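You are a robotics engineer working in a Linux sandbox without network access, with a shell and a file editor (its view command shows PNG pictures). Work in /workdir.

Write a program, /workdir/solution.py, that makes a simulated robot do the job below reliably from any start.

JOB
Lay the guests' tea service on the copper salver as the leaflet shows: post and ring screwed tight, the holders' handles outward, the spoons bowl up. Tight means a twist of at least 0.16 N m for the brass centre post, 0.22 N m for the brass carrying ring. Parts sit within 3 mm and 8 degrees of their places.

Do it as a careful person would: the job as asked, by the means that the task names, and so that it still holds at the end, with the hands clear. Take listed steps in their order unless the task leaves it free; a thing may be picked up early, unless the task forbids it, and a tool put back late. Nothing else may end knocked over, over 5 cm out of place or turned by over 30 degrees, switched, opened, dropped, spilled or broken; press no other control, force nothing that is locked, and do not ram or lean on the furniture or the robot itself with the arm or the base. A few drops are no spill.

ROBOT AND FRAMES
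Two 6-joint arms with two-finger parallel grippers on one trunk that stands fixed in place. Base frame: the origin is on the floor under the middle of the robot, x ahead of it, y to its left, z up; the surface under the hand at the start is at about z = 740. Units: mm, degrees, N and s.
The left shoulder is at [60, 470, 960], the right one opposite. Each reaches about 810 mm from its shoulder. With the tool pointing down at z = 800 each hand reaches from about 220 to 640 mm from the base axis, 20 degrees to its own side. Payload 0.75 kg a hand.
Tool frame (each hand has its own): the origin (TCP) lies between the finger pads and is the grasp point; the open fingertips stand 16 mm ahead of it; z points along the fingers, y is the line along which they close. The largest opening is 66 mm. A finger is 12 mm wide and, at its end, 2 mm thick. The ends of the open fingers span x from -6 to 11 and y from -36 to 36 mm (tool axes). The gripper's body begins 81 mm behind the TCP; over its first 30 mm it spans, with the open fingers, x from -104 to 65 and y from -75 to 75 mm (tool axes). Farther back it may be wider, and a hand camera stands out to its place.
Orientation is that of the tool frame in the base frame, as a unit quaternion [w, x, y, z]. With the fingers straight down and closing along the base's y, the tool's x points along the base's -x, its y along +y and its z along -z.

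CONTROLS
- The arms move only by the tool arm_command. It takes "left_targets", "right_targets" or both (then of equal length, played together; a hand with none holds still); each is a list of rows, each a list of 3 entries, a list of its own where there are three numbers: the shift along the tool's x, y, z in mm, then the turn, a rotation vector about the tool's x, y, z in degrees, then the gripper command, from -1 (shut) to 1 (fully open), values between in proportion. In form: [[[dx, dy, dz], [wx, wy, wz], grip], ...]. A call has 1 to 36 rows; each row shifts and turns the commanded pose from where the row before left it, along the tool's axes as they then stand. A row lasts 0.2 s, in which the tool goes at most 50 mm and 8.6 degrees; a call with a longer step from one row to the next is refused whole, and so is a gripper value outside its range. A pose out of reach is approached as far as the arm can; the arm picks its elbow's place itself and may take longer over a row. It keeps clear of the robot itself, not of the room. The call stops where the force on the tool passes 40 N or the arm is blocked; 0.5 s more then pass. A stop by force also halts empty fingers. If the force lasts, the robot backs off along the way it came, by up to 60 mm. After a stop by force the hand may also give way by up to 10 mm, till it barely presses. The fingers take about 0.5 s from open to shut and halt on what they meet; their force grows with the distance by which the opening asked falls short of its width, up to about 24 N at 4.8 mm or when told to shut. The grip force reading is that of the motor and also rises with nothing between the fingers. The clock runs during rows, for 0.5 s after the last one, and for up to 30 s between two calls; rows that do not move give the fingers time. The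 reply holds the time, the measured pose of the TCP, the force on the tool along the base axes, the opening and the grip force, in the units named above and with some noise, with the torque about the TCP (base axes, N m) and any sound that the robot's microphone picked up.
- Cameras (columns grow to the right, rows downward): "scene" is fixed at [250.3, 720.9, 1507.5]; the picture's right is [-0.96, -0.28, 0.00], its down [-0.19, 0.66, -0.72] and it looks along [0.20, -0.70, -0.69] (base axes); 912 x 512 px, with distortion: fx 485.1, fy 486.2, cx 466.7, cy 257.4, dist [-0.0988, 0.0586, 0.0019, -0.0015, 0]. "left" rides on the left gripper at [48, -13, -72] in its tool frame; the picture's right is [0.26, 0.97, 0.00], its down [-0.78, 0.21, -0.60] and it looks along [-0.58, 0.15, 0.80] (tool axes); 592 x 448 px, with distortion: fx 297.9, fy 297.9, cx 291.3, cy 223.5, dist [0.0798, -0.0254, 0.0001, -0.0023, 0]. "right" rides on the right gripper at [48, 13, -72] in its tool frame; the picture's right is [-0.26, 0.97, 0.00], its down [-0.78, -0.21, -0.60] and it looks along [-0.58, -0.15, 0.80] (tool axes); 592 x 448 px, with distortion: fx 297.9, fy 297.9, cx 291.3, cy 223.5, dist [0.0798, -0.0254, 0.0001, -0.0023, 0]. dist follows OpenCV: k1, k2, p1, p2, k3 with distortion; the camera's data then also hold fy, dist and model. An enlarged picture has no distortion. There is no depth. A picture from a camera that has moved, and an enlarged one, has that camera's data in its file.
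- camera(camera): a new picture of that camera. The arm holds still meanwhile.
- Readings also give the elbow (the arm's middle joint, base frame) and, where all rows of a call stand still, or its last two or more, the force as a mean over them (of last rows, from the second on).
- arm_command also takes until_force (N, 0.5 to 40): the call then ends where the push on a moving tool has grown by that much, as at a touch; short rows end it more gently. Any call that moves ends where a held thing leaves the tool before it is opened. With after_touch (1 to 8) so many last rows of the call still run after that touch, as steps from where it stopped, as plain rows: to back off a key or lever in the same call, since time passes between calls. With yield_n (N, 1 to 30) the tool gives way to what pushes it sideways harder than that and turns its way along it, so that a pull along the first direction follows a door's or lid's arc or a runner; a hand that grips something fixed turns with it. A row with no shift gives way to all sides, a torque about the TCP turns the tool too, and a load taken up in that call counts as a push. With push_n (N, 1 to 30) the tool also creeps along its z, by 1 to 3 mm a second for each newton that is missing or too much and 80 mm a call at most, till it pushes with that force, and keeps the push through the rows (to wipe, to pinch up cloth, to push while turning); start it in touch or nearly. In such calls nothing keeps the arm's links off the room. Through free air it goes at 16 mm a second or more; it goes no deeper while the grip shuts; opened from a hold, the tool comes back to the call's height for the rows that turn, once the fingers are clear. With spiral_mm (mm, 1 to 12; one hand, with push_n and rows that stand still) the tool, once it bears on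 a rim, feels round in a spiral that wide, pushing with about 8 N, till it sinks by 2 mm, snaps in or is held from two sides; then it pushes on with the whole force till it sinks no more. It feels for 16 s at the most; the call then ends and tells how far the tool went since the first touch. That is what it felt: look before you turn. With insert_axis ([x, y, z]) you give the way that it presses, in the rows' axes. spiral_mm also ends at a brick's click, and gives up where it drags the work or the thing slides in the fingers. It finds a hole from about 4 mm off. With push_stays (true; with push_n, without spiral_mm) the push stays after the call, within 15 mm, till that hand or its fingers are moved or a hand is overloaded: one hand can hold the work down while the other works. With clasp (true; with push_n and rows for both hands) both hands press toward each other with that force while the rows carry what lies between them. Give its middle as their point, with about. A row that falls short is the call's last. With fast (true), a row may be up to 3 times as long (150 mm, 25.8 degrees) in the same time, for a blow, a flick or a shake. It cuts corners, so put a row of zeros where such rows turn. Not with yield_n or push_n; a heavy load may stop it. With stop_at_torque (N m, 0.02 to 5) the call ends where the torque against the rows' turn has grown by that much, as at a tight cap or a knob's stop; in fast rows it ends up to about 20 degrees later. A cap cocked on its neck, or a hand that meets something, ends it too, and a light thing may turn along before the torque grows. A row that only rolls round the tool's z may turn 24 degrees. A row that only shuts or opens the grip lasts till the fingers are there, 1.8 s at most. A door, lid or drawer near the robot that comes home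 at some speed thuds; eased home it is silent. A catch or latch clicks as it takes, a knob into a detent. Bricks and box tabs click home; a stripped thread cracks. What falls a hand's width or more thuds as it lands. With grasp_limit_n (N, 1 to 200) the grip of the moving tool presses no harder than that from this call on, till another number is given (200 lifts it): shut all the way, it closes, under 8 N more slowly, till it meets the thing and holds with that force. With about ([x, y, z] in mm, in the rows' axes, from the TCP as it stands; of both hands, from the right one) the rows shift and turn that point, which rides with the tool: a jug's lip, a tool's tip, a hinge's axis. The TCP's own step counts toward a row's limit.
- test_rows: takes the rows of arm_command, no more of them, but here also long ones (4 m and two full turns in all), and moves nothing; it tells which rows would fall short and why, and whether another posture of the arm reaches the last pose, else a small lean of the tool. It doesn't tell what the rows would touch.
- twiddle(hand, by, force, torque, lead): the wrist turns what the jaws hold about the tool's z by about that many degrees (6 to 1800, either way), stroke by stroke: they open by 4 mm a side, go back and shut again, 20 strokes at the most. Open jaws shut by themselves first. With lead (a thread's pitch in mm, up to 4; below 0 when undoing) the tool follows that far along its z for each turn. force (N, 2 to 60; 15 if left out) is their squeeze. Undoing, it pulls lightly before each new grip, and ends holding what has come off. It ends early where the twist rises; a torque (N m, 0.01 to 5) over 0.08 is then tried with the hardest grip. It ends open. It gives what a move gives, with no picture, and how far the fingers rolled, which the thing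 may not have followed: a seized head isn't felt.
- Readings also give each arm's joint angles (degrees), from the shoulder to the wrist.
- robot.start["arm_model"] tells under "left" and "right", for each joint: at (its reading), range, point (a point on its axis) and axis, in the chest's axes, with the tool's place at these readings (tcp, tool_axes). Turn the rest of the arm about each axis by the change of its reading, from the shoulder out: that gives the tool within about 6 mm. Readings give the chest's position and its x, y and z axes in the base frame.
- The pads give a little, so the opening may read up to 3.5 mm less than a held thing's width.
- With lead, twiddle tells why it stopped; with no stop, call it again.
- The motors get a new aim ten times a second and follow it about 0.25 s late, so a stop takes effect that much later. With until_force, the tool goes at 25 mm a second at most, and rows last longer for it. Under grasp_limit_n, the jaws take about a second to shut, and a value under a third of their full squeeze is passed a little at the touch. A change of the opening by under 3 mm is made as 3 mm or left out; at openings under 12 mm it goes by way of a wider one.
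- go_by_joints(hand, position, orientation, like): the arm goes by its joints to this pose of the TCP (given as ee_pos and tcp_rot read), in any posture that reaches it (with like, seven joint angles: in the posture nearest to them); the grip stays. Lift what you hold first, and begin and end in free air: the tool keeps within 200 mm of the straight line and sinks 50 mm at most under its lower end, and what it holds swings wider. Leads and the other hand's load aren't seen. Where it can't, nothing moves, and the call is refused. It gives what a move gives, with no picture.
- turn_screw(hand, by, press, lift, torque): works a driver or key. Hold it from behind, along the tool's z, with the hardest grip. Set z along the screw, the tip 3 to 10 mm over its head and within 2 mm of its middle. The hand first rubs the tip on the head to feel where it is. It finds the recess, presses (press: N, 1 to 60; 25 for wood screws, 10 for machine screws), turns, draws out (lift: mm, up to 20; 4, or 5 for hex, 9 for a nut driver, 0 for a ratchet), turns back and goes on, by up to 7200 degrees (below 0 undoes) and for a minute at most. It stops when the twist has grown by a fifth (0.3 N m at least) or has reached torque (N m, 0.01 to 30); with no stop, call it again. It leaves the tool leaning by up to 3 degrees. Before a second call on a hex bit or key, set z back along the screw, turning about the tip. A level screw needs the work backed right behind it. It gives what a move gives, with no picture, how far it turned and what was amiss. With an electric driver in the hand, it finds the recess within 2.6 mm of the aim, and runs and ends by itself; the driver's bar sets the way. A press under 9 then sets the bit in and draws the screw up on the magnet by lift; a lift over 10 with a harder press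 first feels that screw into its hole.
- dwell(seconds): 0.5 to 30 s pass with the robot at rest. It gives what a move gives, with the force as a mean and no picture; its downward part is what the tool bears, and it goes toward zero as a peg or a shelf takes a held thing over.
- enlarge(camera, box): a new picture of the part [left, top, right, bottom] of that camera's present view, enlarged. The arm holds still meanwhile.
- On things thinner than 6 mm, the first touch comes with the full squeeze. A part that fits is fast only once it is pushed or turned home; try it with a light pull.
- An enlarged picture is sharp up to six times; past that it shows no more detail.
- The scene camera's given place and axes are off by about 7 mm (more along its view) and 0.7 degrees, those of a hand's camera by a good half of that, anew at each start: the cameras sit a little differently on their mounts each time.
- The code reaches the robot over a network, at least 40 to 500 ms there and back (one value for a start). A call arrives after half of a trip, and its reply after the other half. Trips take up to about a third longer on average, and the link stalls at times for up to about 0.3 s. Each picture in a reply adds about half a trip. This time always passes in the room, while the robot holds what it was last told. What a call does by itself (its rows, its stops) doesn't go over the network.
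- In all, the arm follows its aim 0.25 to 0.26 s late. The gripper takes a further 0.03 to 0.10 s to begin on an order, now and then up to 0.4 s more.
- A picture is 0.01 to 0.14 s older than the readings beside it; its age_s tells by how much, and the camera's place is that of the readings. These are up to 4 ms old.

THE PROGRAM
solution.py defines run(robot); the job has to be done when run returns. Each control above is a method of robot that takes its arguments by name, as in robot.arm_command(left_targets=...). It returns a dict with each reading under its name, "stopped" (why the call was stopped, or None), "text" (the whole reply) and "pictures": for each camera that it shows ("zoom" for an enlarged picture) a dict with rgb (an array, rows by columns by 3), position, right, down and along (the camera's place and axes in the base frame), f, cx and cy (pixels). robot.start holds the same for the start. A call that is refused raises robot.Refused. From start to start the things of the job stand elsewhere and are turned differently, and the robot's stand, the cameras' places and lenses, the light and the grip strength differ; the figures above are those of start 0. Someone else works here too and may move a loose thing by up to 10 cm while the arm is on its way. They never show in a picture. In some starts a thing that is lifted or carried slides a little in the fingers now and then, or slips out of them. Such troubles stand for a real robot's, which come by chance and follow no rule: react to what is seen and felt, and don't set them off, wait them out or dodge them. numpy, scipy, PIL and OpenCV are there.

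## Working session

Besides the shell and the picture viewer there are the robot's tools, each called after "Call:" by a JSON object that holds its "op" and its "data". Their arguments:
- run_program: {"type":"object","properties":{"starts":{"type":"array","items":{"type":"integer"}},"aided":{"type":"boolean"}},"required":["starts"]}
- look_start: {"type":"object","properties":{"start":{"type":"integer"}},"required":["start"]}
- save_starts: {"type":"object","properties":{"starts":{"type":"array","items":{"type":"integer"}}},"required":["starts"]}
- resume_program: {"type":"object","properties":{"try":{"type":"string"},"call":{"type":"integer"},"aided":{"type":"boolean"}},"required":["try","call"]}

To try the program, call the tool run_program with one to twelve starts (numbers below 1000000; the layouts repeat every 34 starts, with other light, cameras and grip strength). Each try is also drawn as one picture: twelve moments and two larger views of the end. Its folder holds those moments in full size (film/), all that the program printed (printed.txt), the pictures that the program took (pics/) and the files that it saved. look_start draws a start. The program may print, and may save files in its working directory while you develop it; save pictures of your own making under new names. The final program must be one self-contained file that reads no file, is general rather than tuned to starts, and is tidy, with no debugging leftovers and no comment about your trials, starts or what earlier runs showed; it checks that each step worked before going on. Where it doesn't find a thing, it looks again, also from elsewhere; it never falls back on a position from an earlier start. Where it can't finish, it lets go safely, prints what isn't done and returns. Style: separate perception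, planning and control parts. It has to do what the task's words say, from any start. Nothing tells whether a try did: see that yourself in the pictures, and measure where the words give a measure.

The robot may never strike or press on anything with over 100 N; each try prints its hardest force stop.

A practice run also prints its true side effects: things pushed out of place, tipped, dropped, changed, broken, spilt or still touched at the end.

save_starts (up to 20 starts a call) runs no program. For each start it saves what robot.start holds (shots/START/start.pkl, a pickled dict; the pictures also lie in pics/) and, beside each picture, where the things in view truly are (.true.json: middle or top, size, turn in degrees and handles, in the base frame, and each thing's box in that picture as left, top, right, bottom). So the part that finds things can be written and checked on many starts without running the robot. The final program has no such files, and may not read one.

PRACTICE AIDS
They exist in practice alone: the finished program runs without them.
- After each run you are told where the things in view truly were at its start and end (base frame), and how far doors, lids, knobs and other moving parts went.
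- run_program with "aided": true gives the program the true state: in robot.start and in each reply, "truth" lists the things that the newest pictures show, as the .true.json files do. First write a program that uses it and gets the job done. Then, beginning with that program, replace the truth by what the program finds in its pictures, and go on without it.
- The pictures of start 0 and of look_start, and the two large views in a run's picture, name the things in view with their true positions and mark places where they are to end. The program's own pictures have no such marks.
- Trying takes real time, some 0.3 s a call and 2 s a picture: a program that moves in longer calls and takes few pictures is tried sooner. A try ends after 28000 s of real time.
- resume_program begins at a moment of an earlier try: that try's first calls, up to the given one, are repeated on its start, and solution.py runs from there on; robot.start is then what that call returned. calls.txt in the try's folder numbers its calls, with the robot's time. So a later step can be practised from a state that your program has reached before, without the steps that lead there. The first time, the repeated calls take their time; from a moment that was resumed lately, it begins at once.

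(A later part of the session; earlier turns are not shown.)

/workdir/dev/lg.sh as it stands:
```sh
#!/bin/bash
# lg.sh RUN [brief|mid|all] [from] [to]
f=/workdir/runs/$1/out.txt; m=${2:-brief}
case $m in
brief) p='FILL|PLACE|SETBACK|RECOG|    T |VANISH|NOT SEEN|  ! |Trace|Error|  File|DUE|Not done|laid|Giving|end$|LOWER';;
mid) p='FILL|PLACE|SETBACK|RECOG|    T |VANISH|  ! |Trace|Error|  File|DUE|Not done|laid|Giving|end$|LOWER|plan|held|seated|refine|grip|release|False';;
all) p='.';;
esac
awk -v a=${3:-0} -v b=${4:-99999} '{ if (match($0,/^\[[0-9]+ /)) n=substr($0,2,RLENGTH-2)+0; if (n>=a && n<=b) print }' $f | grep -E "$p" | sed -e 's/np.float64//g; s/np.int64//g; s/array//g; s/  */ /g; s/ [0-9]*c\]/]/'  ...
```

```bash
cd /workdir; for s in 46 47 48 49 50 51; do echo == $s; dev/lg.sh 034_start$s brief | grep -E "SETBACK|Not done|laid|  ! |Trace|Error|VANISH" | head -30; done
```

```text
== 46
The service is laid.
== 47
[97 317s] SETBACK there is no post to be had
[101 354s] SETBACK there is no post to be had
[101 354s] SETBACK there is no post to be had
[101 354s] SETBACK there is no post to be had
[101 354s] SETBACK there is no post to be had
[101 354s] SETBACK there is no post to be had
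[101 354s] SETBACK there is no post to be had
[101 354s] SETBACK there is no post to be had
[101 354s] SETBACK there is no post to be had
[101 354s] SETBACK there is no post to be had
Not done: 1 x post, 1 x dish, 1 x ring, 4 x holder, 4 x glass, 4 x lid, 4 x spoon
== 48
[217 381s] SETBACK the dish isn't where it was
[514 823s] SETBACK the holder doesn't sit in its place
[535 866s] SETBACK the fingers didn't close on the holder
[788 1305s] SETBACK the right arm was stopped: stopped in row 3 (right hand): the held thing left the tool; the commanded pose is now the measured one
[871 1448s] SETBACK the lid doesn't sit in its place
[913 1533s] SETBACK the right arm was stopped: stopped in row 4 (right hand): the held thing left the tool; the commanded pose is now the measured one
The service is laid.
== 49
[290 584s] SETBACK the left arm was stopped: stopped in row 6 (left hand): the held thing left the tool; the commanded pose is now the measured one
[563 1032s] SETBACK the holder doesn't sit in its place
[906 1673s] SETBACK the lid doesn't sit in its place
[987 1830s] SETBACK the fingers didn't close on the spoon
[1042 1959s] SETBACK there is no grip on the spoon
[1046 1972s] SETBACK there is no grip on the spoon
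[1061 2006s] SETBACK the spoon doesn't come up
The service is laid.
== 50
[944 1495s] SETBACK the right arm was stopped: stopped in row 3 (right hand): the held thing left the tool; the commanded pose is now the measured one
The service is laid.
== 51
[468 763s] SETBACK the holder isn't where it was
[695 1228s] SETBACK the right arm was stopped: stopped in row 6 (right hand): the held thing left the tool; the commanded pose is now the measured one
[757 1350s] SETBACK there is no lid to be had
[757 1350s] SETBACK there is no lid to be had
[757 1350s] SETBACK there is no lid to be had
[757 1350s] SETBACK there is no lid to be had
[757 1350s] SETBACK there is no lid to be had
[757 1350s] SETBACK there is no lid to be had
[757 1350s] SETBACK there is no lid to be had
[757 1350s] SETBACK there is no lid to be had
[757 1350s] SETBACK there is no lid to be had
[757 1350s] SETBACK there is no lid to be had
Not done: 1 x lid, 4 x spoon
```

```bash
cd /workdir && W=200 dev/lg.sh 034_start47 mid | grep -v "refine" | head -70; tail -1 runs/034_start4[6-9]/out.txt runs/034_start5*/out.txt; ls -la --time-style=full-iso runs/034_start*/out.txt runs/034_start*/film.png
```

```text
[34 82s] locate right False mat [386.02 165.1 -0.52 0.2 0.28 -0.02] trim [ 0. 0. -0. 0. -0. -0.] tool [ 519. -141. 942.]
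[39 96s] seated spoon [528.3 27.9 751.8] t4.0 y92 moved [ 0.3 0.2 -0.2] sup 0.66 pre 0.91 [16. 0. 0. 40. 0. 0. 0. 0. 0. 52. 39. 41. 5. 14. 0. 0.]
[39 96s] seated spoon [526.9 -14.3 751.7] t2.8 y90 moved [-0.6 0. -0.3] sup 0.57 pre 0.83 [ 0. 0. 0. 31. 0. 0. 0. 0. 0. 0. 40. 41. 52. 60. 27. 0.]
[39 96s] seated spoon [527. -55.9 751.7] t2.9 y89 moved [ 0. 0.4 -0.3] sup 0.57 pre 0.81 [ 0. 0. 0. 0. 0. 0. 0. 0. 0. 0. 40. 41. 55. 69. 35. 0.]
[39 96s] seated spoon [527.5 -97.4 751.8] t6.1 y-88 moved [ 1. 0.9 -0.2] sup 0.57 pre 0.8 [ 0. 0. 0. 0. 0. 0. 0. 0. 0. 0. 29. 28. 37. 60. 24. 0.]
[39 96s] PLACE spoon None off [ 4.4 -101.1 -4.4] tilt 4.0 yaw 47
[39 96s] PLACE spoon None off [ -25.1 -131. -4.4] tilt 2.8 yaw 45
[39 96s] PLACE spoon None off [ -54.2 -160.9 -4.4] tilt 2.9 yaw 45
[39 96s] PLACE spoon None off [ -85.3 -189.2 -4.5] tilt 6.1 yaw -132
[39 96s] RECOGNISE [-200. -445.] [262. 485.] 0.85 False 16 views; missing ['post', 'ring', 'glass'] 
 T spoon [524. 28. 804.] t4 None 
 T spoon [524. -14. 804.] t3 None 
 T spoon [524. -56. 804.] t3 None 
 T spoon [522. -98. 804.] t6 None 
 T holder [268. 360. 773.] t0 None 
 T holder [354. 359. 774.] t3 None 
 T holder [441. 357. 773.] t0 None 
 T holder [526. 356. 773.] t0 None 
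 T dish [241. -34. 769.] t0 None 
 T lid [ 257. -168. 771.] t0 None 
 T lid [ 431. -243. 758.] t0 None 
 T lid [ 438. -152. 769.] t7 None 
 T lid [ 349. -153. 771.] t0 None 
 T glass [441. 477. 795.] t0 None 
 T glass [355. 478. 795.] t0 None 
 T glass [641. 456. 764.] t86 None
[62 190s] locate right False mat [384.69 164.52 -0.63 -0.68 -0.74 0.13] trim [-0. -0. 0. -0. 0. 0.] tool [343. -76. 940.]
[68 208s] RECOGNISE [-200. -445.] [262. 485.] 0.78 False 28 views; missing ['post', 'ring'] 
 T glass [268. 598. 766.] t86 None
[97 317s] seated post [384.7 165.4 763.2] t0.8 y-0 moved [-1.5 -0.6 -0.8] sup 0.17 pre 0.08 [134. 0. 95. 107. 0. 0. 18. 0. 0. 0. 31. 6. 0. 0. 0. 0. 8. 142. 0. 59. 111. 0. 80. 0. 0. 0. 0. 30. 0. 0. 0. 
[97 317s] seated ring [386.2 166.1 877.6] t0.5 y43 moved [-0.1 0.2 -0.4] sup 0.16 pre 0.05 [103. 0. 0. 15. 0. 0. 0. 0. 0. 0. 0. 0. 0. 0. 0. 0. 0. 159. 0. 0. 0. 0. 0. 0. 0. 0. 0. 0. 0. 0. 0. 0. 0. 49. 
[97 317s] RECOGNISE [-200. -445.] [262. 485.] 0.7 True 40 views; missing ['post'] 
 T ring [378. -33. 779.] t0 None
[97 317s] plan pull None
[97 317s] FILL post 0
[97 317s] SETBACK there is no post to be had
[97 317s] RECOGNISE [-200. -445.] [262. 485.] 0.85 False 40 views; missing ['post']
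[97 317s] RECOGNISE [-200. -445.] [262. 485.] 0.78 False 40 views; missing ['post']
[101 354s] seated post [385.2 165.6 763.1] t1.2 y-0 moved [-1.2 0.7 -0.9] sup 0.19 pre 0.1 [130. 0. 97. 114. 0. 0. 13. 0. 0. 0. 27. 6. 0. 0. 0. 0. 8. 137. 0. 62. 110. 0. 82. 0. 0. 0. 0. 27. 0. 0. 0. 0
[101 354s] RECOGNISE [-200. -445.] [262. 485.] 0.7 True 42 views; missing ['post']
[101 354s] plan pull None
[101 354s] FILL post 0
[101 354s] SETBACK there is no post to be had
[101 354s] RECOGNISE [-200. -445.] [262. 485.] 0.85 False 42 views; missing ['post']
[101 354s] RECOGNISE [-200. -445.] [262. 485.] 0.78 False 42 views; missing ['post']
[101 354s] seated post [385.2 165.6 763.1] t1.2 y-0 moved [-1.2 0.7 -0.9] sup 0.19 pre 0.1 [130. 0. 97. 114. 0. 0. 13. 0. 0. 0. 27. 6. 0. 0. 0. 0. 8. 137. 0. 62. 110. 0. 82. 0. 0. 0. 0. 27. 0. 0. 0. 0
[101 354s] RECOGNISE [-200. -445.] [262. 485.] 0.7 True 42 views; missing ['post']
[101 354s] plan pull None
[101 354s] FILL post 0
[101 354s] SETBACK there is no post to be had
[101 354s] RECOGNISE [-200. -445.] [262. 485.] 0.85 False 42 views; missing ['post']
[101 354s] RECOGNISE [-200. -445.] [262. 485.] 0.78 False 42 views; missing ['post']
[101 354s] seated post [385.2 165.6 763.1] t1.2 y-0 moved [-1.2 0.7 -0.9] sup 0.19 pre 0.1 [130. 0. 97. 114. 0. 0. 13. 0. 0. 0. 27. 6. 0. 0. 0. 0. 8. 137. 0. 62. 110. 0. 82. 0. 0. 0. 0. 27. 0. 0. 0. 0
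[101 354s] RECOGNISE [-200. -445.] [262. 485.] 0.7 True 42 views; missing ['post']
[101 354s] plan pull None
[101 354s] FILL post 0
[101 354s] SETBACK there is no post to be had
[101 354s] RECOGNISE [-200. -445.] [262. 485.] 0.85 False 42 views; missing ['post']
[101 354s] RECOGNISE [-200. -445.] [262. 485.] 0.78 False 42 views; missing ['post']
[101 354s] seated post [385.2 165.6 763.1] t1.2 y-0 moved [-1.2 0.7 -0.9] sup 0.19 pre 0.1 [130. 0. 97. 114. 0. 0. 13. 0. 0. 0. 27. 6. 0. 0. 0. 0. 8. 137. 0. 62. 110. 0. 82. 0. 0. 0. 0. 27. 0. 0. 0. 0
[101 354s] RECOGNISE [-200. -445.] [262. 485.] 0.7 True 42 views; missing ['post']
[101 354s] plan pull None
[101 354s] FILL post 0
[101 354s] SETBACK there is no post to be had
[101 354s] RECOGNISE [-200. -445.] [262. 485.] 0.85 False 42 views; missing ['post']
[101 354s] RECOGNISE [-200. -445.] [262. 485.] 0.78 False 42 views; missing ['post']
[101 354s] seated post [385.2 165.6 763.1] t1.2 y-0 moved [-1.2 0.7 -0.9] sup 0.19 pre 0.1 [130. 0. 97. 114. 0. 0. 13. 0. 0. 0. 27. 6. 0. 0. 0. 0. 8. 137. 0. 62. 110. 0. 82. 0. 0. 0. 0. 27. 0. 0. 0. 0
[101 354s] RECOGNISE [-200. -445.] [262. 485.] 0.7 True 42 views; missing ['post']
[101 354s] plan pull None
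[101 354s] FILL post 0
-rw-r--r-- 1 agent agent 1676537 1970-01-01 00:00:00.000000000 +0000 runs/034_start46/film.png
-rw-r--r-- 1 agent agent  117204 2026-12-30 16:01:49.228414398 +0000 runs/034_start46/out.txt
-rw-r--r-- 1 agent agent 1564360 1970-01-01 00:00:00.000000000 +0000 runs/034_start47/film.png
-rw-r--r-- 1 agent agent   22915 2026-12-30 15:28:56.644331198 +0000 runs/034_start47/out.txt
-rw-r--r-- 1 agent agent 1652731 1970-01-01 00:00:00.000000000 +0000 runs/034_start48/film.png
-rw-r--r-- 1 agent agent  137276 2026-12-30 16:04:39.044421561 +0000 runs/034_start48/out.txt
-rw-r--r-- 1 agent agent 1579817 1970-01-01 00:00:00.000000000 +0000 runs/034_start49/film.png
-rw-r--r-- 1 agent agent  138799 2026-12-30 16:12:39.636441832 +0000 runs/034_start49/out.txt
-rw-r--r-- 1 agent agent 1696195 1970-01-01 00:00:00.000000000 +0000 runs/034_start50/film.png
-rw-r--r-- 1 agent agent  114272 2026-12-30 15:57:28.224403390 +0000 runs/034_start50/out.txt
-rw-r--r-- 1 agent agent 1635677 1970-01-01 00:00:00.000000000 +0000 runs/034_start51/film.png
-rw-r--r-- 1 agent agent   83056 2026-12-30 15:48:56.872381822 +0000 runs/034_start51/out.txttail: option used in invalid context -- 1
```

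View /workdir/runs/034_start47/film.png

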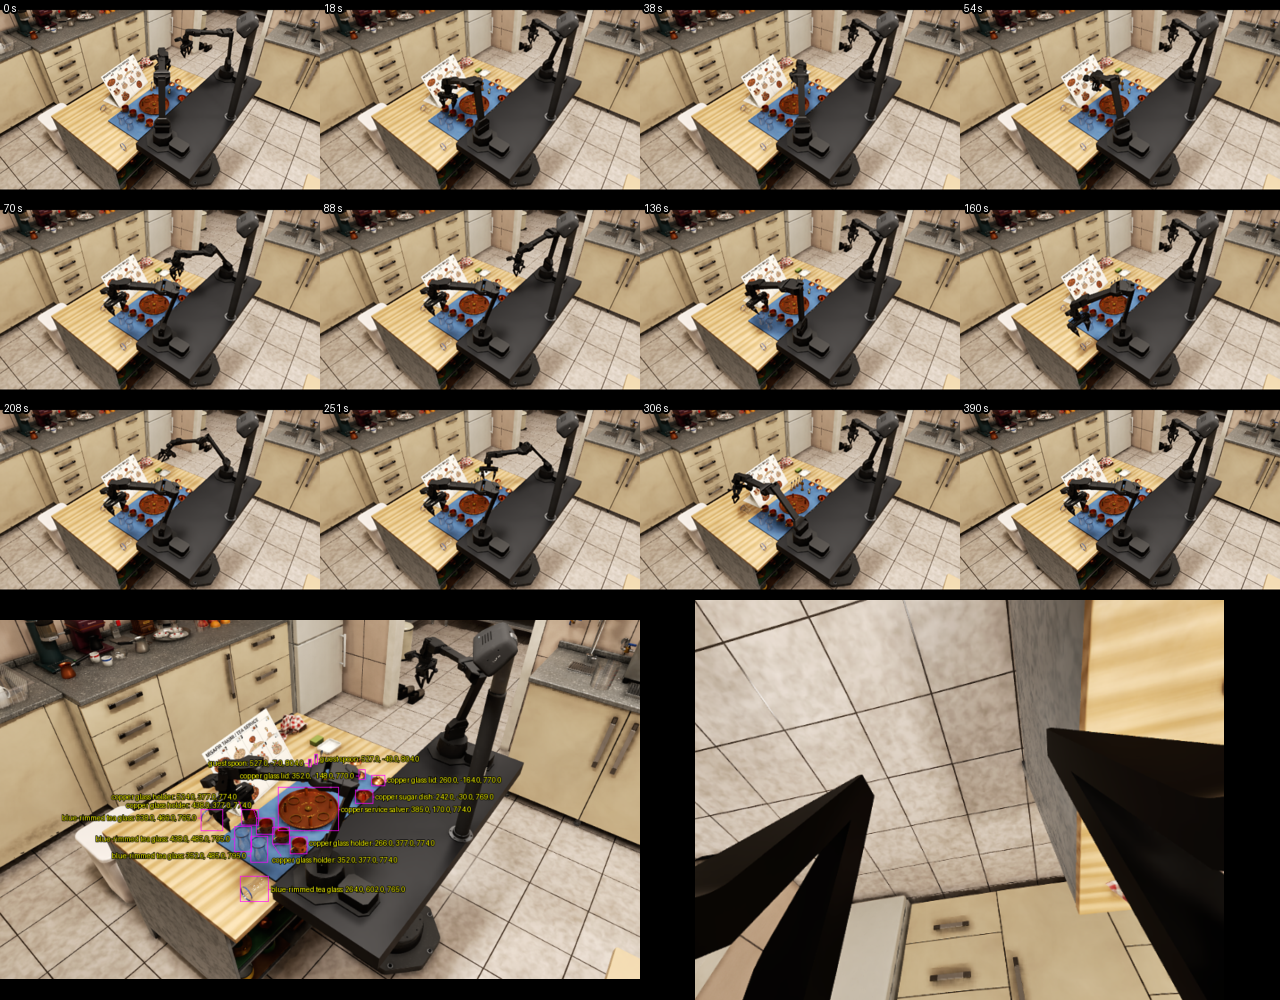

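View /workdir/runs/034_start51/film.png

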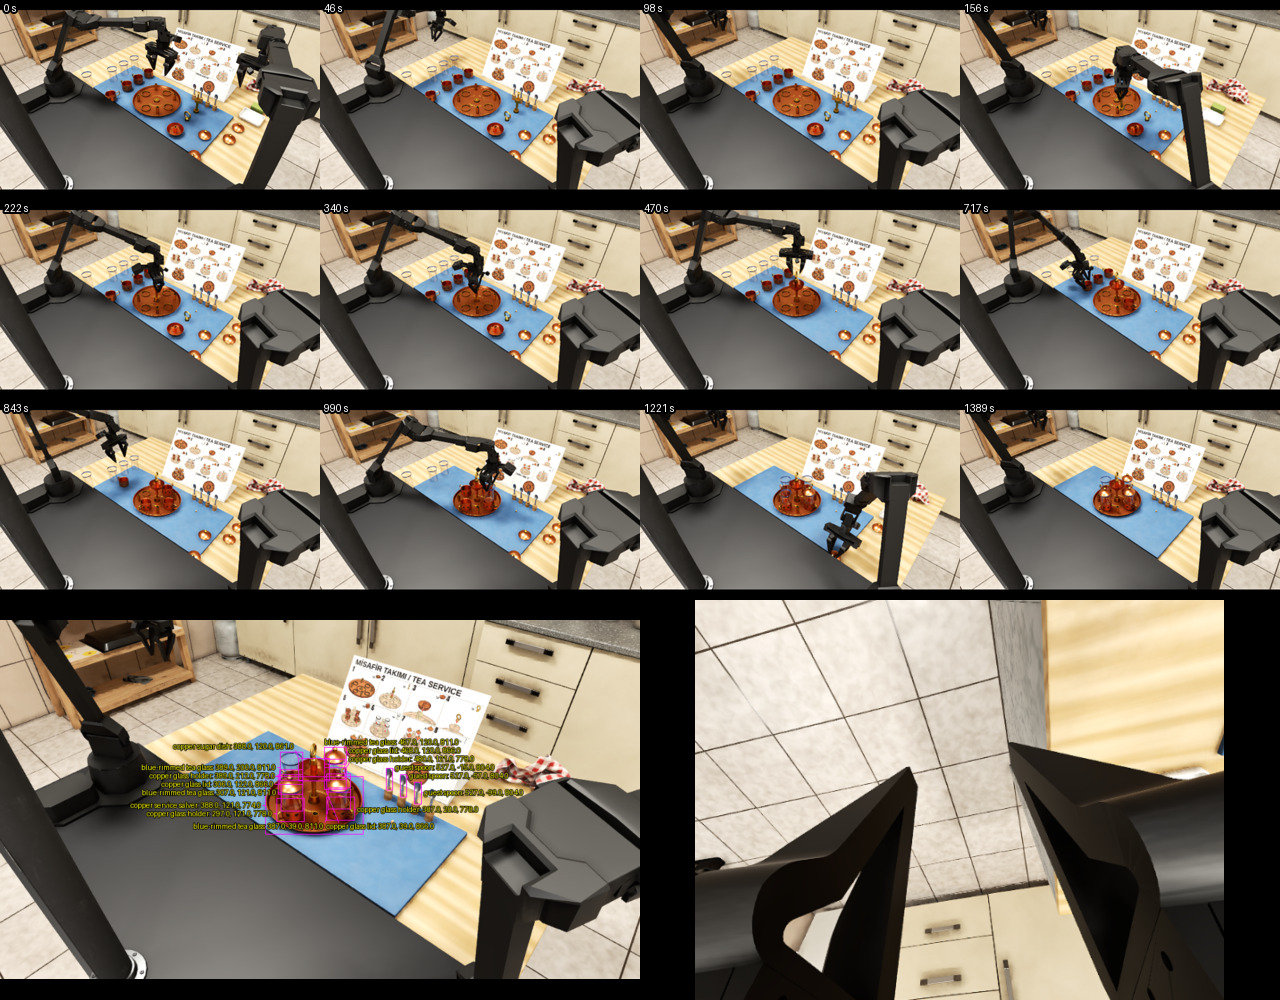

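```bash
cd /workdir && W=200 dev/lg.sh 034_start47 all 0 100 | grep -E "locate|refine post|refine ring" | head -70; cat dev/rp.py; cat dev/show.py
```

```text
[5 9s] locate left True mat [388.61 161.5 -0.39 -0.66 0.17 -0.07] trim [-0.01 -0.01 0.06 0.01 0. -0. ] tool [ 258. 160. 1010.]
[7 12s] locate left True mat [387.29 162.34 -0.75 -0.62 0.2 -0.07] trim [ 0.06 -0.31 0.06 0.07 0.04 0. ] tool [ 261. 280. 1010.]
[9 18s] locate left True mat [385.04 165.89 -0.32 -0.49 -0.14 -0.04] trim [-0.27 0.06 0.08 0.04 -0.01 -0.12] tool [395. 428. 919.]
[11 22s] locate left True mat [383.46 165.07 -0.63 -0.38 -1.21 0.49] trim [ 0.24 -0.21 0.01 0.05 -0.06 0.04] tool [529. 187. 947.]
[13 28s] locate left True mat [384.5 164.19 -0.69 -0.4 -0.58 0.5 ] trim [ 0.74 0.24 -0.55 0. -0.05 -0.06] tool [497. 550. 937.]
[15 31s] locate left True mat [385.01 164.08 -0.65 -0.41 -0.53 0.5 ] trim [ 0.34 -0.1 0.33 0.02 0.06 0.01] tool [316. 619. 919.]
[17 38s] locate left True mat [385.38 164.13 -0.62 -1.98 -2.91 -0.06] trim [ 0.03 0.57 -0.1 -0.13 0.03 -0.05] tool [433. 56. 921.]
[19 43s] locate left True mat [385.3 164.15 -0.63 1.11 1.26 0.76] trim [-0.34 -0.06 -0.22 0.03 -0.06 -0.03] tool [560. 457. 932.]
[21 47s] locate left True mat [385.33 164.24 -0.6 -0.57 0.34 -0.43] trim [ 0.37 -0.01 0.21 0.07 0.11 0.01] tool [277. 359. 931.]
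[23 54s] locate left True mat [385.34 164.25 -0.62 -0.33 0.08 -0.34] trim [-0.36 -0.25 -0.64 0.01 -0.08 0.04] tool [484. 196. 925.]
[26 65s] locate right True mat [384.08 162.92 -0.88 -0.28 -0.23 -0.26] trim [-0. -0.01 -0.03 0. 0. -0. ] tool [ 254. -62. 1011.]
[29 70s] locate right True mat [386.75 165.69 -0.38 0.11 0.17 0. ] trim [-0.22 -0.28 -0.09 0.02 -0.04 -0.03] tool [ 265. 29. 1010.]
[32 76s] locate right True mat [386.02 165.1 -0.52 0.2 0.28 -0.02] trim [-0.34 -0.06 -0.01 -0.01 -0.03 0.01] tool [ 372. -190. 914.]
[34 82s] locate right False mat [386.02 165.1 -0.52 0.2 0.28 -0.02] trim [ 0. 0. -0. 0. -0. -0.] tool [ 519. -141. 942.]
[36 88s] locate right True mat [385.12 164.23 -0.69 0.24 0.35 -0.03] trim [-0.24 -0.3 0.06 0.04 -0.01 0.01] tool [ 206. -199. 945.]
[39 96s] locate left True mat [384.98 164.38 -0.68 0.23 0.34 -0.03] trim [-0.83 -0.79 0.35 0.09 0.01 0.04] tool [254. 501. 925.]
[39 96s] refine post [455.4 -31.1 752.1] t0.4 y-0 moved [0.8 2.3 0.1] sup 0.22 pre 0.42 [117. 161. 185.]
[39 96s] refine ring [377.9 -34.3 752.2] t0.1 y91 moved [-0.7 2.3 0.2] sup 0.47 pre 0.76 [78. 75. 83.]
[39 96s] refine ring [264.5 638. 740. ] t0.3 y-6 moved [-2.1 1.2 -0. ] sup 0.35 pre 0.54 [64. 95.]
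[41 123s] locate left True mat [385.05 164.52 -0.66 0.16 0.16 0. ] trim [ 0.43 0.08 -0.16 -0.01 -0.02 -0.01] tool [454. 360. 958.]
[43 128s] locate left True mat [384.75 164.64 -0.64 0.08 0.25 -0.02] trim [ 1.03 -0.41 -0.24 0. 0.07 -0.18] tool [325. 151. 964.]
[45 136s] locate left True mat [384.63 164.78 -0.64 0.09 1.67 0.42] trim [-0.35 -0.76 -0.22 0.11 -0.08 0.04] tool [359. 520. 977.]
[47 141s] locate left True mat [384.63 164.73 -0.63 0.31 1.64 0.48] trim [ 0.31 0.11 -0.2 0.02 -0.04 -0.07] tool [579. 614. 971.]
[51 151s] locate left True mat [384.62 164.81 -0.64 -0.42 -0.85 0.12] trim [ 0.04 -0.47 -0.08 0.13 -0.01 0.02] tool [561. 103. 957.]
[53 160s] locate left True mat [384.75 164.69 -0.65 -0.43 -0.84 0.13] trim [ 0.22 0.51 0.02 -0.05 0.02 -0.08] tool [235. 641. 950.]
[55 165s] locate left True mat [384.85 164.53 -0.65 -0.71 -0.84 0.14] trim [ 0.5 -0.83 -0.16 0.05 0.03 0.02] tool [168. 323. 928.]
[59 177s] locate left True mat [384.69 164.52 -0.63 -0.68 -0.74 0.13] trim [ 1.1 -0.48 -0.19 -0.05 0.04 0.01] tool [633. 431. 943.]
[62 190s] locate right False mat [384.69 164.52 -0.63 -0.68 -0.74 0.13] trim [-0. -0. 0. -0. 0. 0.] tool [343. -76. 940.]
[64 194s] locate right True mat [385.19 164.95 -0.54 5.22 0.74 -1.06] trim [-0.19 0.6 -0.36 -0. -0.06 -0.17] tool [ 486. -277. 925.]
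[66 200s] locate right True mat [385.36 165.04 -0.51 3.02 0.55 -0.26] trim [ 0.21 0.94 -0.32 -0.06 -0.02 -0.15] tool [ 253. -133. 963.]
[68 208s] locate right True mat [385.36 164.92 -0.51 2.73 0.87 0.02] trim [ 0.06 0.12 0.43 -0.17 -0.02 -0.03] tool [ 619. -218. 921.]
[68 208s] refine post [454.8 -33.4 752.1] t0.1 y-1 moved [-0.9 -0.7 0.1] sup 0.25 pre 0.42 [162. 158. 187.]
[68 208s] refine ring [380.3 -33.9 752.2] t0.1 y92 moved [ 0.7 -1.9 0.2] sup 0.36 pre 0.56 [57. 83. 82.]
[68 208s] refine ring [266.7 637.6 740.1] t0.0 y-4 moved [1.1 0.7 0.1] sup 0.29 pre 0.51 [75. 83. 97.]
[70 236s] locate right True mat [385.33 164.99 -0.51 -0.26 -5.78 0.2 ] trim [ 0.43 -1.17 -1.1 0.12 -0.11 0.09] tool [ 276. -262. 962.]
[72 242s] locate right True mat [385.67 165.41 -0.45 3.62 -1.69 -1.27] trim [-1.54 -0.54 -0.19 0.06 -0.19 0. ] tool [535. -74. 959.]
[74 247s] locate right True mat [385.74 165.56 -0.44 -1.46 0.2 -0.1 ] trim [ 0.69 -0.32 -0.22 0.12 0.01 -0.06] tool [153. 30. 930.]
[76 252s] locate right True mat [385.75 165.65 -0.44 -1.26 0.06 -0.09] trim [-0.08 -0.94 0.2 0.1 0.01 0.08] tool [353. 13. 943.]
[79 264s] locate left True mat [385.73 165.63 -0.44 -1.2 -0.08 -0.14] trim [-0.48 0.29 0.26 -0.04 0.08 0.07] tool [357. 310. 951.]
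[81 273s] locate left True mat [385.68 165.65 -0.44 0.98 0.7 0.33] trim [ 0.57 0.18 -0.02 0.05 -0.04 0. ] tool [571. 317. 947.]
[83 278s] locate left True mat [385.67 165.66 -0.44 -0.75 3.2 0.39] trim [-0. 0.04 0.05 0.01 0. -0.07] tool [510. 692. 927.]
[85 282s] locate left True mat [385.72 165.6 -0.44 -0.62 3.35 0.23] trim [-0.01 0.28 -0.04 -0.01 -0.06 -0.01] tool [283. 676. 948.]
[87 288s] locate left True mat [385.75 165.55 -0.44 -3.57 0.62 -0. ] trim [ 0.16 -0.45 0.34 0.09 0.08 0.01] tool [156. 215. 926.]
[89 296s] locate left True mat [385.7 165.6 -0.44 0.49 -0.07 -0.11] trim [ 0.91 0.01 -0.47 -0.02 -0.03 -0.01] tool [584. 255. 979.]
[93 306s] locate left True mat [385.67 165.58 -0.43 0.49 0.01 -0.11] trim [ 0.41 0.5 0.19 -0.06 0.05 -0.04] tool [640. 532. 934.]
[97 317s] locate left True mat [385.62 165.66 -0.43 0.65 0.3 -0.08] trim [ 0.82 -0.49 -0.93 0. -0.07 -0.09] tool [589. 196. 924.]
[97 317s] refine post [458.8 -33.5 760.7] t2.8 y0 moved [ 2.7 -1.7 8.7] sup 0.32 pre 0.62 [171. 166. 188.]
[97 317s] refine ring [378.4 -32.9 752.2] t0.1 y88 moved [-1.8 -1.6 0.2] sup 0.45 pre 0.75 [87. 84. 85.]
[97 317s] refine post [458.8 -33.6 760.9] t2.8 y-0 moved [ 2.7 -1.7 8.9] sup 0.32 pre 0.62 [172. 168. 186.]
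[97 317s] refine post [458.9 -32.9 758.6] t1.3 y0 moved [ 2.8 -1. 6.6] sup 0.3 pre 0.55 [170. 166. 191.]
[99 349s] locate left True mat [385.64 165.59 -0.43 0.62 0.31 -0.08] trim [ 0.37 0.08 -0.1 0.02 -0.01 0.1 ] tool [392. 623. 931.]
# replay helpers: from rp import *
import sys,os,glob
exec(open('/workdir/dev/core.py').read()); exec(open('/workdir/dev/harness.py').read())
sys.path.insert(0,'/workdir'); from montage import montage
def rundir(r):
    if isinstance(r,str) and '_' in r: return '/workdir/runs/'+r
    return glob.glob(f'/workdir/runs/{int(r):03d}_*')[0]
def look(r,n,locate=True):
    d=rundir(r); cal,things,held,hand,joints,opening,f,c,*bs=load(f'{d}/look_{n}.pkl')
    rgb=cv2.imread(f'{d}/look_{n}.png')[...,::-1]; v=View(hand,dict(rgb=rgb,f=f,cx=c[0],cy=c[1]),joints,opening); v.rgb=rgb; v.call=n; v.beside=bs[0] if bs else None
    w=World(); w.calibration,w.things=cal,things
    if locate: v.ok=w.locate(v,held)
    return w,v,held
def looks(r): return sorted(int(f.split('_')[-1][:-4]) for f in glob.glob(rundir(r)+'/look_*.pkl'))
def crop(im,v,p,half,k):
    u=(v.project(carry(inverse(v.camera),p))*k).astype(int); x0=int(np.clip(u[0]-half,0,max(0,im.shape[1]-2*half))); y0=int(np.clip(u[1]-half,0,max(0,im.shape[0]-2*half))); return im[y0:y0+2*half,x0:x0+2*half]
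def survey(r,lo,hi):
    vs=[]
    for n in looks(r):
        if lo<=n<=hi:
            w,v,held=look(r,n); vs.append((v,w.calibration.mat()))
    for v,m in vs: v.camera=w.calibration.mat()@inverse(m)@v.camera
    w.views=[v for v,m in vs]; return w
from rp import *
r=sys.argv[1]; ims=[]; k=float(os.environ.get('K',1.3))
for n in sys.argv[2:]:
    w,v,held=look(r,int(n)); items=world_items(w)
    if held:
        ih=fit_held(w,[v],*held); items.append((held[0].shape,v.tool@(held[1] if ih is None else ih),(0,0,255) if ih is None else (0,255,255)))
    im=overlay(v,v.rgb,[] if os.environ.get('RAW') else items,k); cv2.putText(im,n,(5,25),0,.9,(0,0,255),2); ims.append(im)
montage(ims,'/workdir/v/m.png',int(os.environ.get('C',2)))
```

```bash
cd /workdir && sed -n 300,721p src/c_perception.py
```

```text
        covariance = np.diag(np.r_[np.zeros(38), self.VIEW_SPREAD ** 2])
        covariance[:38, :38] = self.loosened(pushed)
        spread, expected = np.linalg.cholesky(covariance), [samples for _, samples in edges_at(poses_of(mean))]
        salver_doubt, doubt = (norm(view.project(carry(guesses @ inverse(pose), 200 * UP)).std(0)) for guesses, pose
                               in zip(poses_of(mean + RANDOM.normal(size=(60, 44)) @ spread.T), poses_of(mean)))
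        widest, starts, spreads = max(doubt, salver_doubt * (len(expected[0]) > 20)), [mean], (3, 1.7, 1)
        if widest > 4.5:
            outlines = [thinned(samples if len(samples) > 20 and doubt < 25 else shape.edges(inverse(pose)[:3, 3], 4), 70)
                        for samples, shape, pose in zip(expected, (SALVER, MAT), poses_of(mean))]
            starts += list(explore(lambda states: sum(map(view.response, outlines, poses_of(states))), mean, 1.2 * spread,
                                   int(np.clip(10 * widest ** 2, 2000, 40000)), 2))
            spreads = (4, 3, 2, 1.4, 1)
        state, information, matches = max((fit(edges_at, poses_of, start, mean, np.linalg.inv(covariance), spreads)
                                           for start in starts), key=lambda result: result[2][:, 0].sum() * support(result[2]))
        matches[:, ::2] *= doubt < 6 or matches[:, 0].sum() > 100
        return state, information, matches


class Thing:
    """A part that has been found. `place` numbers where on the salver it sits, once it does."""

    def __init__(self, kind, pose):
        self.kind, self.pose, self.place, self.tight = kind, pose, None, False

    @property
    def middle(self):
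        return carry(self.pose, self.kind.shape.centre)

    @property
    def socketed(self):
        """Whether it is a spoon that stands in a tube or a stand."""
        return self.kind is SPOON and tilt_of(self.pose) < 20 * DEG


class World:
    """What is known of the table, and the views that show it as it now is. A thing in a hand isn't among its things."""

    def __init__(self):
        self.calibration, self.things, self.views = Calibration(), [], []

    def locate(self, view, held=None):
        """Finds the view's camera. What was measured against the mat or the salver follows their better estimates."""
        mat, salver = self.calibration.mat(), self.calibration.salver()
        seen = self.calibration.locate(view, self.things, held)
        with_mat, with_salver = self.calibration.mat() @ inverse(mat), self.calibration.salver() @ inverse(salver)
        for thing in self.things:
            thing.pose = (with_mat if thing.place is None else with_salver) @ thing.pose
        for earlier in self.views:
            earlier.camera = with_mat @ earlier.camera
        return seen

    def of_kind(self, kind):
        return [thing for thing in self.things if thing.kind is kind]

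    def others(self, thing):
        return [other for other in self.things if other is not thing]

    def missing(self):
        return [kind for kind in KINDS if len(self.of_kind(kind)) < kind.count]

    def at_place(self, kind, place):
        return next((thing for thing in self.of_kind(kind) if thing.place == place), None)

    def sockets(self):
        """The poses of the salver's tubes and of the stands."""
        return np.vstack([self.calibration.salver() @ TUBES, self.calibration.mat() @ STANDS])

    def empty_sockets(self):
        return [pose for pose in self.sockets()
                if all(norm(thing.pose[:2, 3] - pose[:2, 3]) > 12 for thing in self.things if thing.socketed)]

    def place_of(self, thing, slack=1.0):
        """The number of the place on the salver that the thing's pose fits, or None; `slack` scales the tolerances.

        A thing on the stud, on the pin or in a tube is guided by that, so it only has to be about there.
        """
        kind = thing.kind
        slack *= 1 if kind in (HOLDER, GLASS, LID) else 2
        waist, rise = (20 if kind is SPOON else kind.height / 2) * UP, THREAD_DEPTH * (kind in TIGHT and not thing.tight)
        for place, pose in enumerate(self.calibration.salver() @ LAYOUT[kind]):
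            local = inverse(pose) @ thing.pose
            x, y, z = carry(local, waist) - waist
            angle = np.hypot(tilt_of(local), yaw_of(local) * (kind is HOLDER))
            if np.hypot(x, y) < 2.4 * slack and -4 * slack < z < 3.2 * slack + rise and angle < (5.5 if kind is HOLDER else 6.5) * DEG * slack:
                return place
        return None

    def beyond_mat(self, points):
        """How far points lie outside the mat along its x and y; negative inside."""
        local = carry(inverse(self.calibration.mat()), points)[..., :2]
        return np.maximum(MAT_EXTENT[0] - local, local - MAT_EXTENT[1])

    def level(self, points):
        """The height of the table, the mat or the salver's floor under the points."""
        on_salver = norm(points[..., :2] - self.calibration.salver()[:2, 3]) < SALVER_RADIUS
        return np.where(self.beyond_mat(points).max(-1) < 0, MAT_Z + SALVER_FLOOR * on_salver, TABLE_Z)

    def bodies(self, without=None):
        """The shapes and poses of all that is known, but for one thing."""
        return ([(other.kind.shape, other.pose) for other in self.others(without)]
                + [(SALVER, self.calibration.salver()), (MAT, self.calibration.mat())])

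    def occluders(self, view, thing=None):
        return [(shape, inverse(view.camera) @ pose) for shape, pose in self.bodies(thing)]


def fit_thing(world, views, kind, pose, spread, thing=None, search=0, frame=None):
    """Fits a thing's pose to the views. `spread` is the doubt about its shift and turn in a frame, or about its middle.

    With `search`, so many random poses are tried first. A spoon's hollow may face either way. Returns the pose and the
    matches.
    """
    frame = shift(*carry(pose, kind.shape.centre)) if frame is None else frame
    backs, others = [inverse(view.camera) for view in views], [world.occluders(view, thing) for view in views]

    def poses_of(state, guess):
        return [back @ frame @ to_pose(state) @ (inverse(frame) @ guess) for back in backs]

    def edges_at(poses):
        return [(view, view.visible_edges(kind.shape, seen, hiding)) for view, seen, hiding in zip(views, poses, others)]

    zero, spread, fits = np.zeros(6), np.array(spread, float), []
    for guess in (pose, pose @ turn(Z, np.pi))[:1 + (kind is SPOON)]:
        starts, poses = [zero], functools.partial(poses_of, guess=guess)
        if search:
            outlines = [thinned(kind.shape.edges(inverse(seen)[:3, 3], 2), TEMPLATE_SIZE) for seen in poses(zero)]
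            starts += list(explore(lambda states: sum(map(View.response, views, outlines, poses(states))), zero,
                                   np.diag(spread), search, 2))
        for start in starts:
            state, _, matches = fit(edges_at, poses, start, zero, np.diag(spread ** -2), (3, 2, 1.3, 1))
            fits.append((support(matches) - 0.004 * np.sum((state / spread) ** 2),
                         frame @ to_pose(state) @ inverse(frame) @ guess, matches))
    return max(fits, key=lambda result: result[0])[1:]


def templates(kind, eyes):
    """Sets of edge samples of the kind for viewpoints in its own frame, from a table by direction."""
    towards = unit(eyes - kind.shape.centre)
    keys = (np.round(np.arccos(np.clip(towards[:, 2], -1, 1)) / (10 * DEG)).astype(int) * 24
            + np.round(np.arctan2(towards[:, 1], towards[:, 0]) / (15 * DEG)).astype(int) % 24)
    present, index = np.unique(keys, return_inverse=True)
    for key in set(present.tolist()) - set(kind.templates):
        eye = carry(turn(Z, key % 24 * 15 * DEG) @ turn(Y, key // 24 * 10 * DEG), 300 * UP) + kind.shape.centre
        samples = kind.shape.edges(eye, EDGE_SPACING)
        share = np.cumsum(samples[:, 6]) / samples[:, 6].sum()
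        kind.templates[key] = samples[np.searchsorted(share, (np.arange(TEMPLATE_SIZE) + 0.5) / TEMPLATE_SIZE)]
        kind.templates[key][:, 6] = 1
    return np.array([kind.templates[key] for key in present.tolist()], np.float32), index


def evidence(views, kind, poses, stride=1):
    """How well the views bear out the kind at each of the poses, from every stride-th sample of its templates."""
    total, middles = np.zeros(len(poses)), carry(poses, kind.shape.centre)
    for view in views:
        back = inverse(view.camera)
        ahead = carry(back, middles)
        pixels = view.project(ahead)
        chosen = np.flatnonzero((ahead[:, 2] > 40) & (norm(ahead) < 480) & np.all((pixels > 0) & (pixels < view.size), 1))
        for part in np.array_split(chosen, len(chosen) // 8000 + 1) if len(chosen) else ():
            eyes = np.einsum("nji,nj->ni", poses[part, :3, :3], view.camera[:3, 3] - poses[part, :3, 3])
            table, index = templates(kind, eyes)
            total[part] += view.response(table[:, ::stride][index], back @ poses[part], TOLL) * np.minimum(1, 300 / norm(ahead[part]))
    return total


def rest_turns(kind, lean):
    """The orientations in which a thing of the kind may rest with that lean."""
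    if lean % 180 == 0:
        return turn(Z, circle(12)[:6] if kind.period == np.pi else np.zeros(1)) @ turn(X, lean * DEG)
    spins = (np.pi / 2 + np.array([-0.9, 0.9]) * np.pi / 2) if kind is HOLDER else np.zeros(1)
    heading, spin = grid(circle(30), spins)
    return turn(Z, heading) @ turn(X, lean * DEG) @ turn(Z, spin)


def stood(kind, turns, spots, levels):
    """Poses with the given orientations, their middles over the spots and their lowest points at the levels."""
    middle, lowest = carry(turns, kind.shape.centre), carry(turns, kind.hull)[..., 2].min(-1)
    return shift(spots[:, 0, None] - middle[:, 0], spots[:, 1, None] - middle[:, 1], levels[:, None] - lowest) @ turns


def rest_poses(world, kind, lean, spots):
    """The poses in which a loose thing may rest over the spots, also propped on the mat's edge."""
    turns = rest_turns(kind, lean)
    poses = [stood(kind, turns, spots, world.level(spots))]
    beyond, mat = world.beyond_mat(spots), world.calibration.mat()
    outward = np.sign(carry(inverse(mat), spots)[:, :2])
    for axis, side, prop in itertools.product((X, Y), (-1, 1), (12 * DEG, 24 * DEG)):
        near = spots[(np.abs(beyond[:, axis] - 12) < 22) & (beyond[:, 1 - axis] < 15) & (outward[:, axis] == side)]
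        tipped = turned_about(np.zeros(3), np.cross(UP, mat[:3, axis] * side) * prop) @ turns
        poses.append(stood(kind, tipped, near, np.full(len(near), TABLE_Z)))
    return np.concatenate([group.reshape(-1, 4, 4) for group in poses])


def settled(world, kind, pose):
    """The pose set exactly into a rest on flat ground if it is close to one, else None."""
    lean = min(kind.rests, key=lambda rest: abs(rest * DEG - tilt_of(pose))) * DEG
    middle = carry(pose, kind.shape.centre)
    rest = turned_about(middle, unit(np.cross(UP, pose[:3, 2])) * (lean - tilt_of(pose))) @ pose
    if kind.period == np.pi and np.sin(lean) > 0.5:
        rest = rest @ turn(Z, -np.arctan(rest[2, 0] / rest[2, 1]))
    points = carry(rest, kind.hull)
    gaps = points[:, 2] - world.level(points)
    flat = np.ptp(world.level(np.vstack([points[gaps < gaps.min() + 0.5].mean(0), middle]))) == 0
    return shift(z=-gaps.min()) @ rest if flat and abs(lean - tilt_of(pose)) < 5 * DEG and -9 < gaps.min() < 4 else None


LOOSE_SPREAD = (4, 4, 3, 6 * DEG, 6 * DEG, 12 * DEG)
RESTING_SPREAD = (4, 4, 0.4, 0.4 * DEG, 0.4 * DEG, 12 * DEG)
SEEN, ABSENT = 0.6, 0.42        # the presence from which a known thing counts as seen, and that under which it is gone


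def handle_found(world, views, pose, thing=None):
    """The pose of an upright holder, turned to where the views show its handle.

    That of a known holder stays about where it was, unless a view plainly shows that it isn't there.
    """
    spins = wrap(circle(72))
    responses = np.array([view.response(HANDLE_EDGES, inverse(view.camera) @ pose @ turn(Z, spins)) for view in views])
    if thing:
        near = np.abs(spins) < 21 * DEG
        plain = [len(view.shown(HANDLE_EDGES, inverse(view.camera) @ pose, world.occluders(view, thing))) > 0.7 * len(HANDLE_EDGES)
                 for view in views]
        if not any(plain):
            return pose
        responses = responses[plain]
        if responses[:, near].max() > 0.25:
            responses[:, ~near] = -1
    return pose @ turn(Z, spins[responses.sum(0).argmax()])


def refine(world, views, kind, pose, thing=None):
    """Fits a loose thing near the pose, as resting flat if the views allow it. Returns the pose and its matches."""
    merits = {view: view.sees(carry(inverse(view.camera) @ pose, kind.skin[::10])).mean()
              * (1 - norm(view.camera[:3, 3] - pose[:3, 3]) / 600) for view in views}
    views = sorted((view for view in views if merits[view] > max(0.08, 0.5 * max(merits.values()))), key=merits.get)[-3:]
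    if not views:
        return pose, NO_MATCHES
    if kind is HOLDER and tilt_of(pose) < 40 * DEG and not thing:
        pose = handle_found(world, views, pose)
    pose, matches = fit_thing(world, views, kind, pose, LOOSE_SPREAD, thing, 300)
    rest = settled(world, kind, pose)
    if rest is not None:
        rest = handle_found(world, views, rest, thing) if kind is HOLDER and tilt_of(rest) < DEG else rest
        sunk, (rest, rest_matches) = rest[2, 3] > pose[2, 3] + 2, fit_thing(world, views, kind, rest, RESTING_SPREAD, thing)
        if support(rest_matches) > support(matches) - (0.15 if sunk else 0.06):
            return rest, rest_matches
    return pose, matches


def overlaps(kind, pose, thing):
    """Whether a thing of the kind at the pose would take up another one's room."""
    inner = kind.shape.centre + 0.7 * (kind.skin[::4] - kind.shape.centre)
    points = carry(inverse(thing.pose) @ pose, inner)
    return np.mean(np.all(points @ thing.kind.faces[:, :3].T + thing.kind.faces[:, 3] < 0, 1)) > 0.12


def busy_spots(world, views, low, high, step=4.0):
    """The spots of a region of the mat's frame that no view shows to be bare and that some view shows at all."""
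    x, y = grid(np.arange(low[0], high[0], step), np.arange(low[1], high[1], step))
    spots = carry(world.calibration.mat(), np.column_stack([x, y, np.full(len(x), 8.0)]))
    bare, shown = np.zeros(len(spots), bool), np.zeros(len(spots), bool)
    for view in views:
        maps, ahead = view.response_maps(), carry(inverse(view.camera), spots)
        to_edge = cv2.distanceTransform(((maps.max(0) < 30) & maps.any(0)).astype(np.uint8), cv2.DIST_L2, 3)
        column, row = np.clip(view.project(ahead), 0, view.size - 1).astype(int).T
        seen = maps[:, row, column].any(0) & (ahead[:, 2] > 40) & (norm(ahead) < 480)
        bare |= seen & (to_edge[row, column] * ahead[:, 2] / view.focal > 30)
        shown |= seen
    return spots[shown & ~bare]


def distinctness(world, views, kind, pose):
    """How well the edges of a thing at the pose stand out from clutter; nothing for a glass without its blue band."""
    responses, weights, tints = [0.0], [1.0], [[-1.0]]
    for view in views:
        seen = inverse(view.camera) @ pose
        samples = view.visible_edges(kind.shape, seen, world.occluders(view), 2)
        if norm(seen[:3, 3]) < 450 and len(samples) > 20:
            band = carry(seen, GLASS_BAND)
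            columns, rows = view.project(band[view.sees(band)]).round().astype(int).T
            responses, weights = responses + [view.response(samples, seen[None])[0]], weights + [samples[:, 6].sum()]
            tints.append(view.features[rows, columns, 1])
    return np.average(responses, weights=weights) * (kind is not GLASS or np.percentile(np.concatenate(tints), 85) > 0.03)


def detect(world, views, kind, lean, spots, least):
    """Adds to the world the things of the kind with that lean which the views show, while some are missing.

    Their support and distinctness have to add up to the `least`.
    """
    for thing in world.things:
        if thing.place is None and thing.kind is not SPOON:
            spots = spots[norm(spots[:, :2] - thing.middle[:2]) > 0.75 * thing.kind.hull[:, 1].max() + 4]
    if not len(spots) or len(world.of_kind(kind)) >= kind.count:
        return
    poses = rest_poses(world, kind, lean, spots)
    poses = poses[np.argsort(-evidence(views, kind, poses, 6))[:max(3000, len(poses) // 40)]]
    scores = evidence(views, kind, poses)
    candidates = []
    for _ in range(kind.count - len(world.of_kind(kind)) + 4):
        if not len(poses) or scores.max() < 0.03:
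            break
        pose = poses[scores.argmax()]
        apart = norm(carry(poses, kind.shape.centre) - carry(pose, kind.shape.centre)) > 14
        poses, scores = poses[apart], scores[apart]
        pose, matches = refine(world, views, kind, pose)
        if support(matches) > 0.45 * least and matches[:, 0].sum() > 25:
            candidates.append((support(matches) + distinctness(world, views, kind, pose), pose))
    for merit, pose in sorted(candidates, key=lambda candidate: -candidate[0]):
        if (merit > least and len(world.of_kind(kind)) < kind.count
                and not any(overlaps(kind, pose, thing) for thing in world.things)):
            world.things.append(Thing(kind, pose))
            for view in views:
                view.discount(kind.shape, pose)


def fit_spoon(world, views, pose, thing=None):
    """Fits a spoon that stands in a stand or a tube near the pose, however it leans. Returns the pose and its matches."""
    socket = min(world.sockets(), key=lambda socket: norm(socket[:2, 3] - pose[:2, 3]))
    if norm(socket[:2, 3] - pose[:2, 3]) > 12:
        return pose, NO_MATCHES
    fits = []
    for spins in [[yaw_of(pose)]] * bool(thing) + [circle(24)[:12]]:
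        lean, heading, spin = grid(np.array([0, 4 * DEG]), circle(6), spins)
        poses = shift(*socket[:3, 3]) @ turn(Z, heading) @ turn(X, lean) @ turn(Z, spin - heading)
        fits.append(fit_thing(world, views, SPOON, poses[evidence(views, SPOON, poses).argmax()],
                              (0.8, 0.8, 0.5, 2.5 * DEG, 2.5 * DEG, 10 * DEG), thing, 300, shift(*socket[:3, 3] + 20 * UP)))
    return fits[-1] if support(fits[-1][1]) > support(fits[0][1]) + 0.1 else fits[0]


def fit_seated(world, views, kind, pose, thing=None):
    """Fits a thing that stands near the pose, in or on another one; as sitting level if the views allow it.

    Returns its pose and the matches.
    """
    if kind is SPOON:
        return fit_spoon(world, views, pose, thing)
    if kind is HOLDER:
        pose = handle_found(world, views, pose, thing)
    elif kind.period and not thing:
        spun = pose @ turn(Z, circle(72)[:36])
        pose = spun[evidence(views, kind, spun).argmax()]
    pose, matches = fit_thing(world, views, kind, pose, (2, 2, 3, 3 * DEG, 3 * DEG, 6 * DEG), thing, 300)
    height = MAT_Z + LAYOUT[kind][0, 2, 3]
    if kind not in TIGHT and tilt_of(pose) < 7 * DEG and abs(pose[2, 3] - height) < 4:
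        level = shift(*carry(pose, kind.height / 2 * UP)[:2], height) @ turn(Z, yaw_of(pose))
        level, level_matches = fit_thing(world, views, kind, level, RESTING_SPREAD, thing, 300)
        if support(level_matches) > support(matches) - 0.05:
            return level, level_matches
    return pose, matches


def measure(world, views, thing):
    """Corrects the pose of a known thing, if the views show it there. Returns the matches."""
    if thing.place is not None or thing.socketed:
        pose, matches = fit_seated(world, views, thing.kind, thing.pose, thing)
    else:
        pose, matches = refine(world, views, thing.kind, thing.pose, thing)
    if presence(matches) > SEEN:
        thing.pose = pose
    return matches


def vanished(world, view):
    """The known things of which the view should show a good part, and that aren't there."""
    gone = []
    for thing in world.things:
        pose = inverse(view.camera) @ thing.pose
        if norm(pose[:3, 3]) < 330 and view.sees(carry(pose, thing.kind.skin[::10])).mean() > 0.6:
            samples = view.visible_edges(thing.kind.shape, pose, world.occluders(view, thing))
            if samples[:, 6].sum() > 60:
                distance, clarity, _ = view.misfit(samples, pose, 2.0)
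                if samples[:, 6] @ (clarity * (np.abs(distance) < 2)) < 0.5 * samples[:, 6].sum():
                    fitted = fit_thing(world, [view], thing.kind, thing.pose, LOOSE_SPREAD, thing, 300)
                    gone += [thing] * int(presence(fitted[1]) < ABSENT)
    return gone


USUAL_RESTS = ((HOLDER, 0), (DISH, 0), (LID, 0), (GLASS, 0), (POST, 0), (RING, 0), (RING, 99), (GLASS, 86))


def recognise(world, low, high, least, anyhow):
    """Adds the missing things that the world's views show in a region of the mat's frame; `least` is as for detect.

    With `anyhow`, they may also be on the salver, or lie in a way that only a fall brings about.
    """
    salver, spots = world.calibration.salver(), busy_spots(world, world.views, low, high)
    for view, (shape, pose) in itertools.product(world.views, world.bodies()):
        view.discount(shape, pose)
    seats = [(SPOON, socket) for socket in world.empty_sockets() if anyhow or norm((socket - salver)[:2, 3]) > SALVER_RADIUS]
    seats += [(kind, pose) for kind in KINDS[:-1] if anyhow
              for place, pose in enumerate(salver @ LAYOUT[kind]) if not world.at_place(kind, place)]
    fits = [(kind, *fit_seated(world, world.views, kind, seat)) for kind, seat in seats if kind in world.missing()]
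    for kind, pose, matches in sorted(fits, key=lambda fitted: -presence(fitted[2])):
        if kind in world.missing() and presence(matches) > (0.76 if anyhow else SEEN):
            world.things.append(Thing(kind, pose))
            world.things[-1].place = world.place_of(world.things[-1])
    x, y, _ = carry(inverse(world.calibration.mat()), spots).T
    pictured = (x > LEAFLET_FOOT - 8) & (y > LEAFLET_SPAN[0]) & (y < LEAFLET_SPAN[1] - 75)
    spots = spots[~pictured & (anyhow | (norm(spots[:, :2] - salver[:2, 3]) > SALVER_RADIUS + 8))]
    unusual = tuple((kind, lean) for kind in KINDS for lean in kind.rests if (kind, lean) not in USUAL_RESTS + ((SPOON, 0),))
    for kind, lean in USUAL_RESTS + unusual * anyhow:
        detect(world, world.views, kind, lean, spots, least)


HELD_SPREAD = (2.5, 0.8, 2, 3 * DEG, 5 * DEG, 5 * DEG)
EDGE_ON_SPREAD = (0.2, 0.8, 0.2, 3 * DEG, 0.1 * DEG, 2 * DEG)       # a hand's own camera can't tell how a spoon swings


def fit_held(world, views, kind, in_hand):
    """The pose in the tool's frame of a thing between the fingers, near the given one; None if it isn't seen there.

    The first of the views is that of the hand itself.
    """
    tool, opening = views[0].tool, views[0].opening
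    spread = np.array(EDGE_ON_SPREAD if kind is SPOON and len(views) == 1 else HELD_SPREAD)
    for looseness, search in ((1, 300), (2.2, 3000), (5, 10000)):
        pose, matches = fit_thing(world, views, kind, tool @ in_hand, looseness * spread, search=search, frame=tool)
        width, middle = pinch(carry(inverse(tool) @ pose, kind.fine_skin), opening + 8)
        if min(presence(matches), presence(matches[-1])) > SEEN + 0.04 * looseness and abs(width - opening) < 5 and abs(middle) < 3:
            return inverse(tool) @ pose
    return None
```

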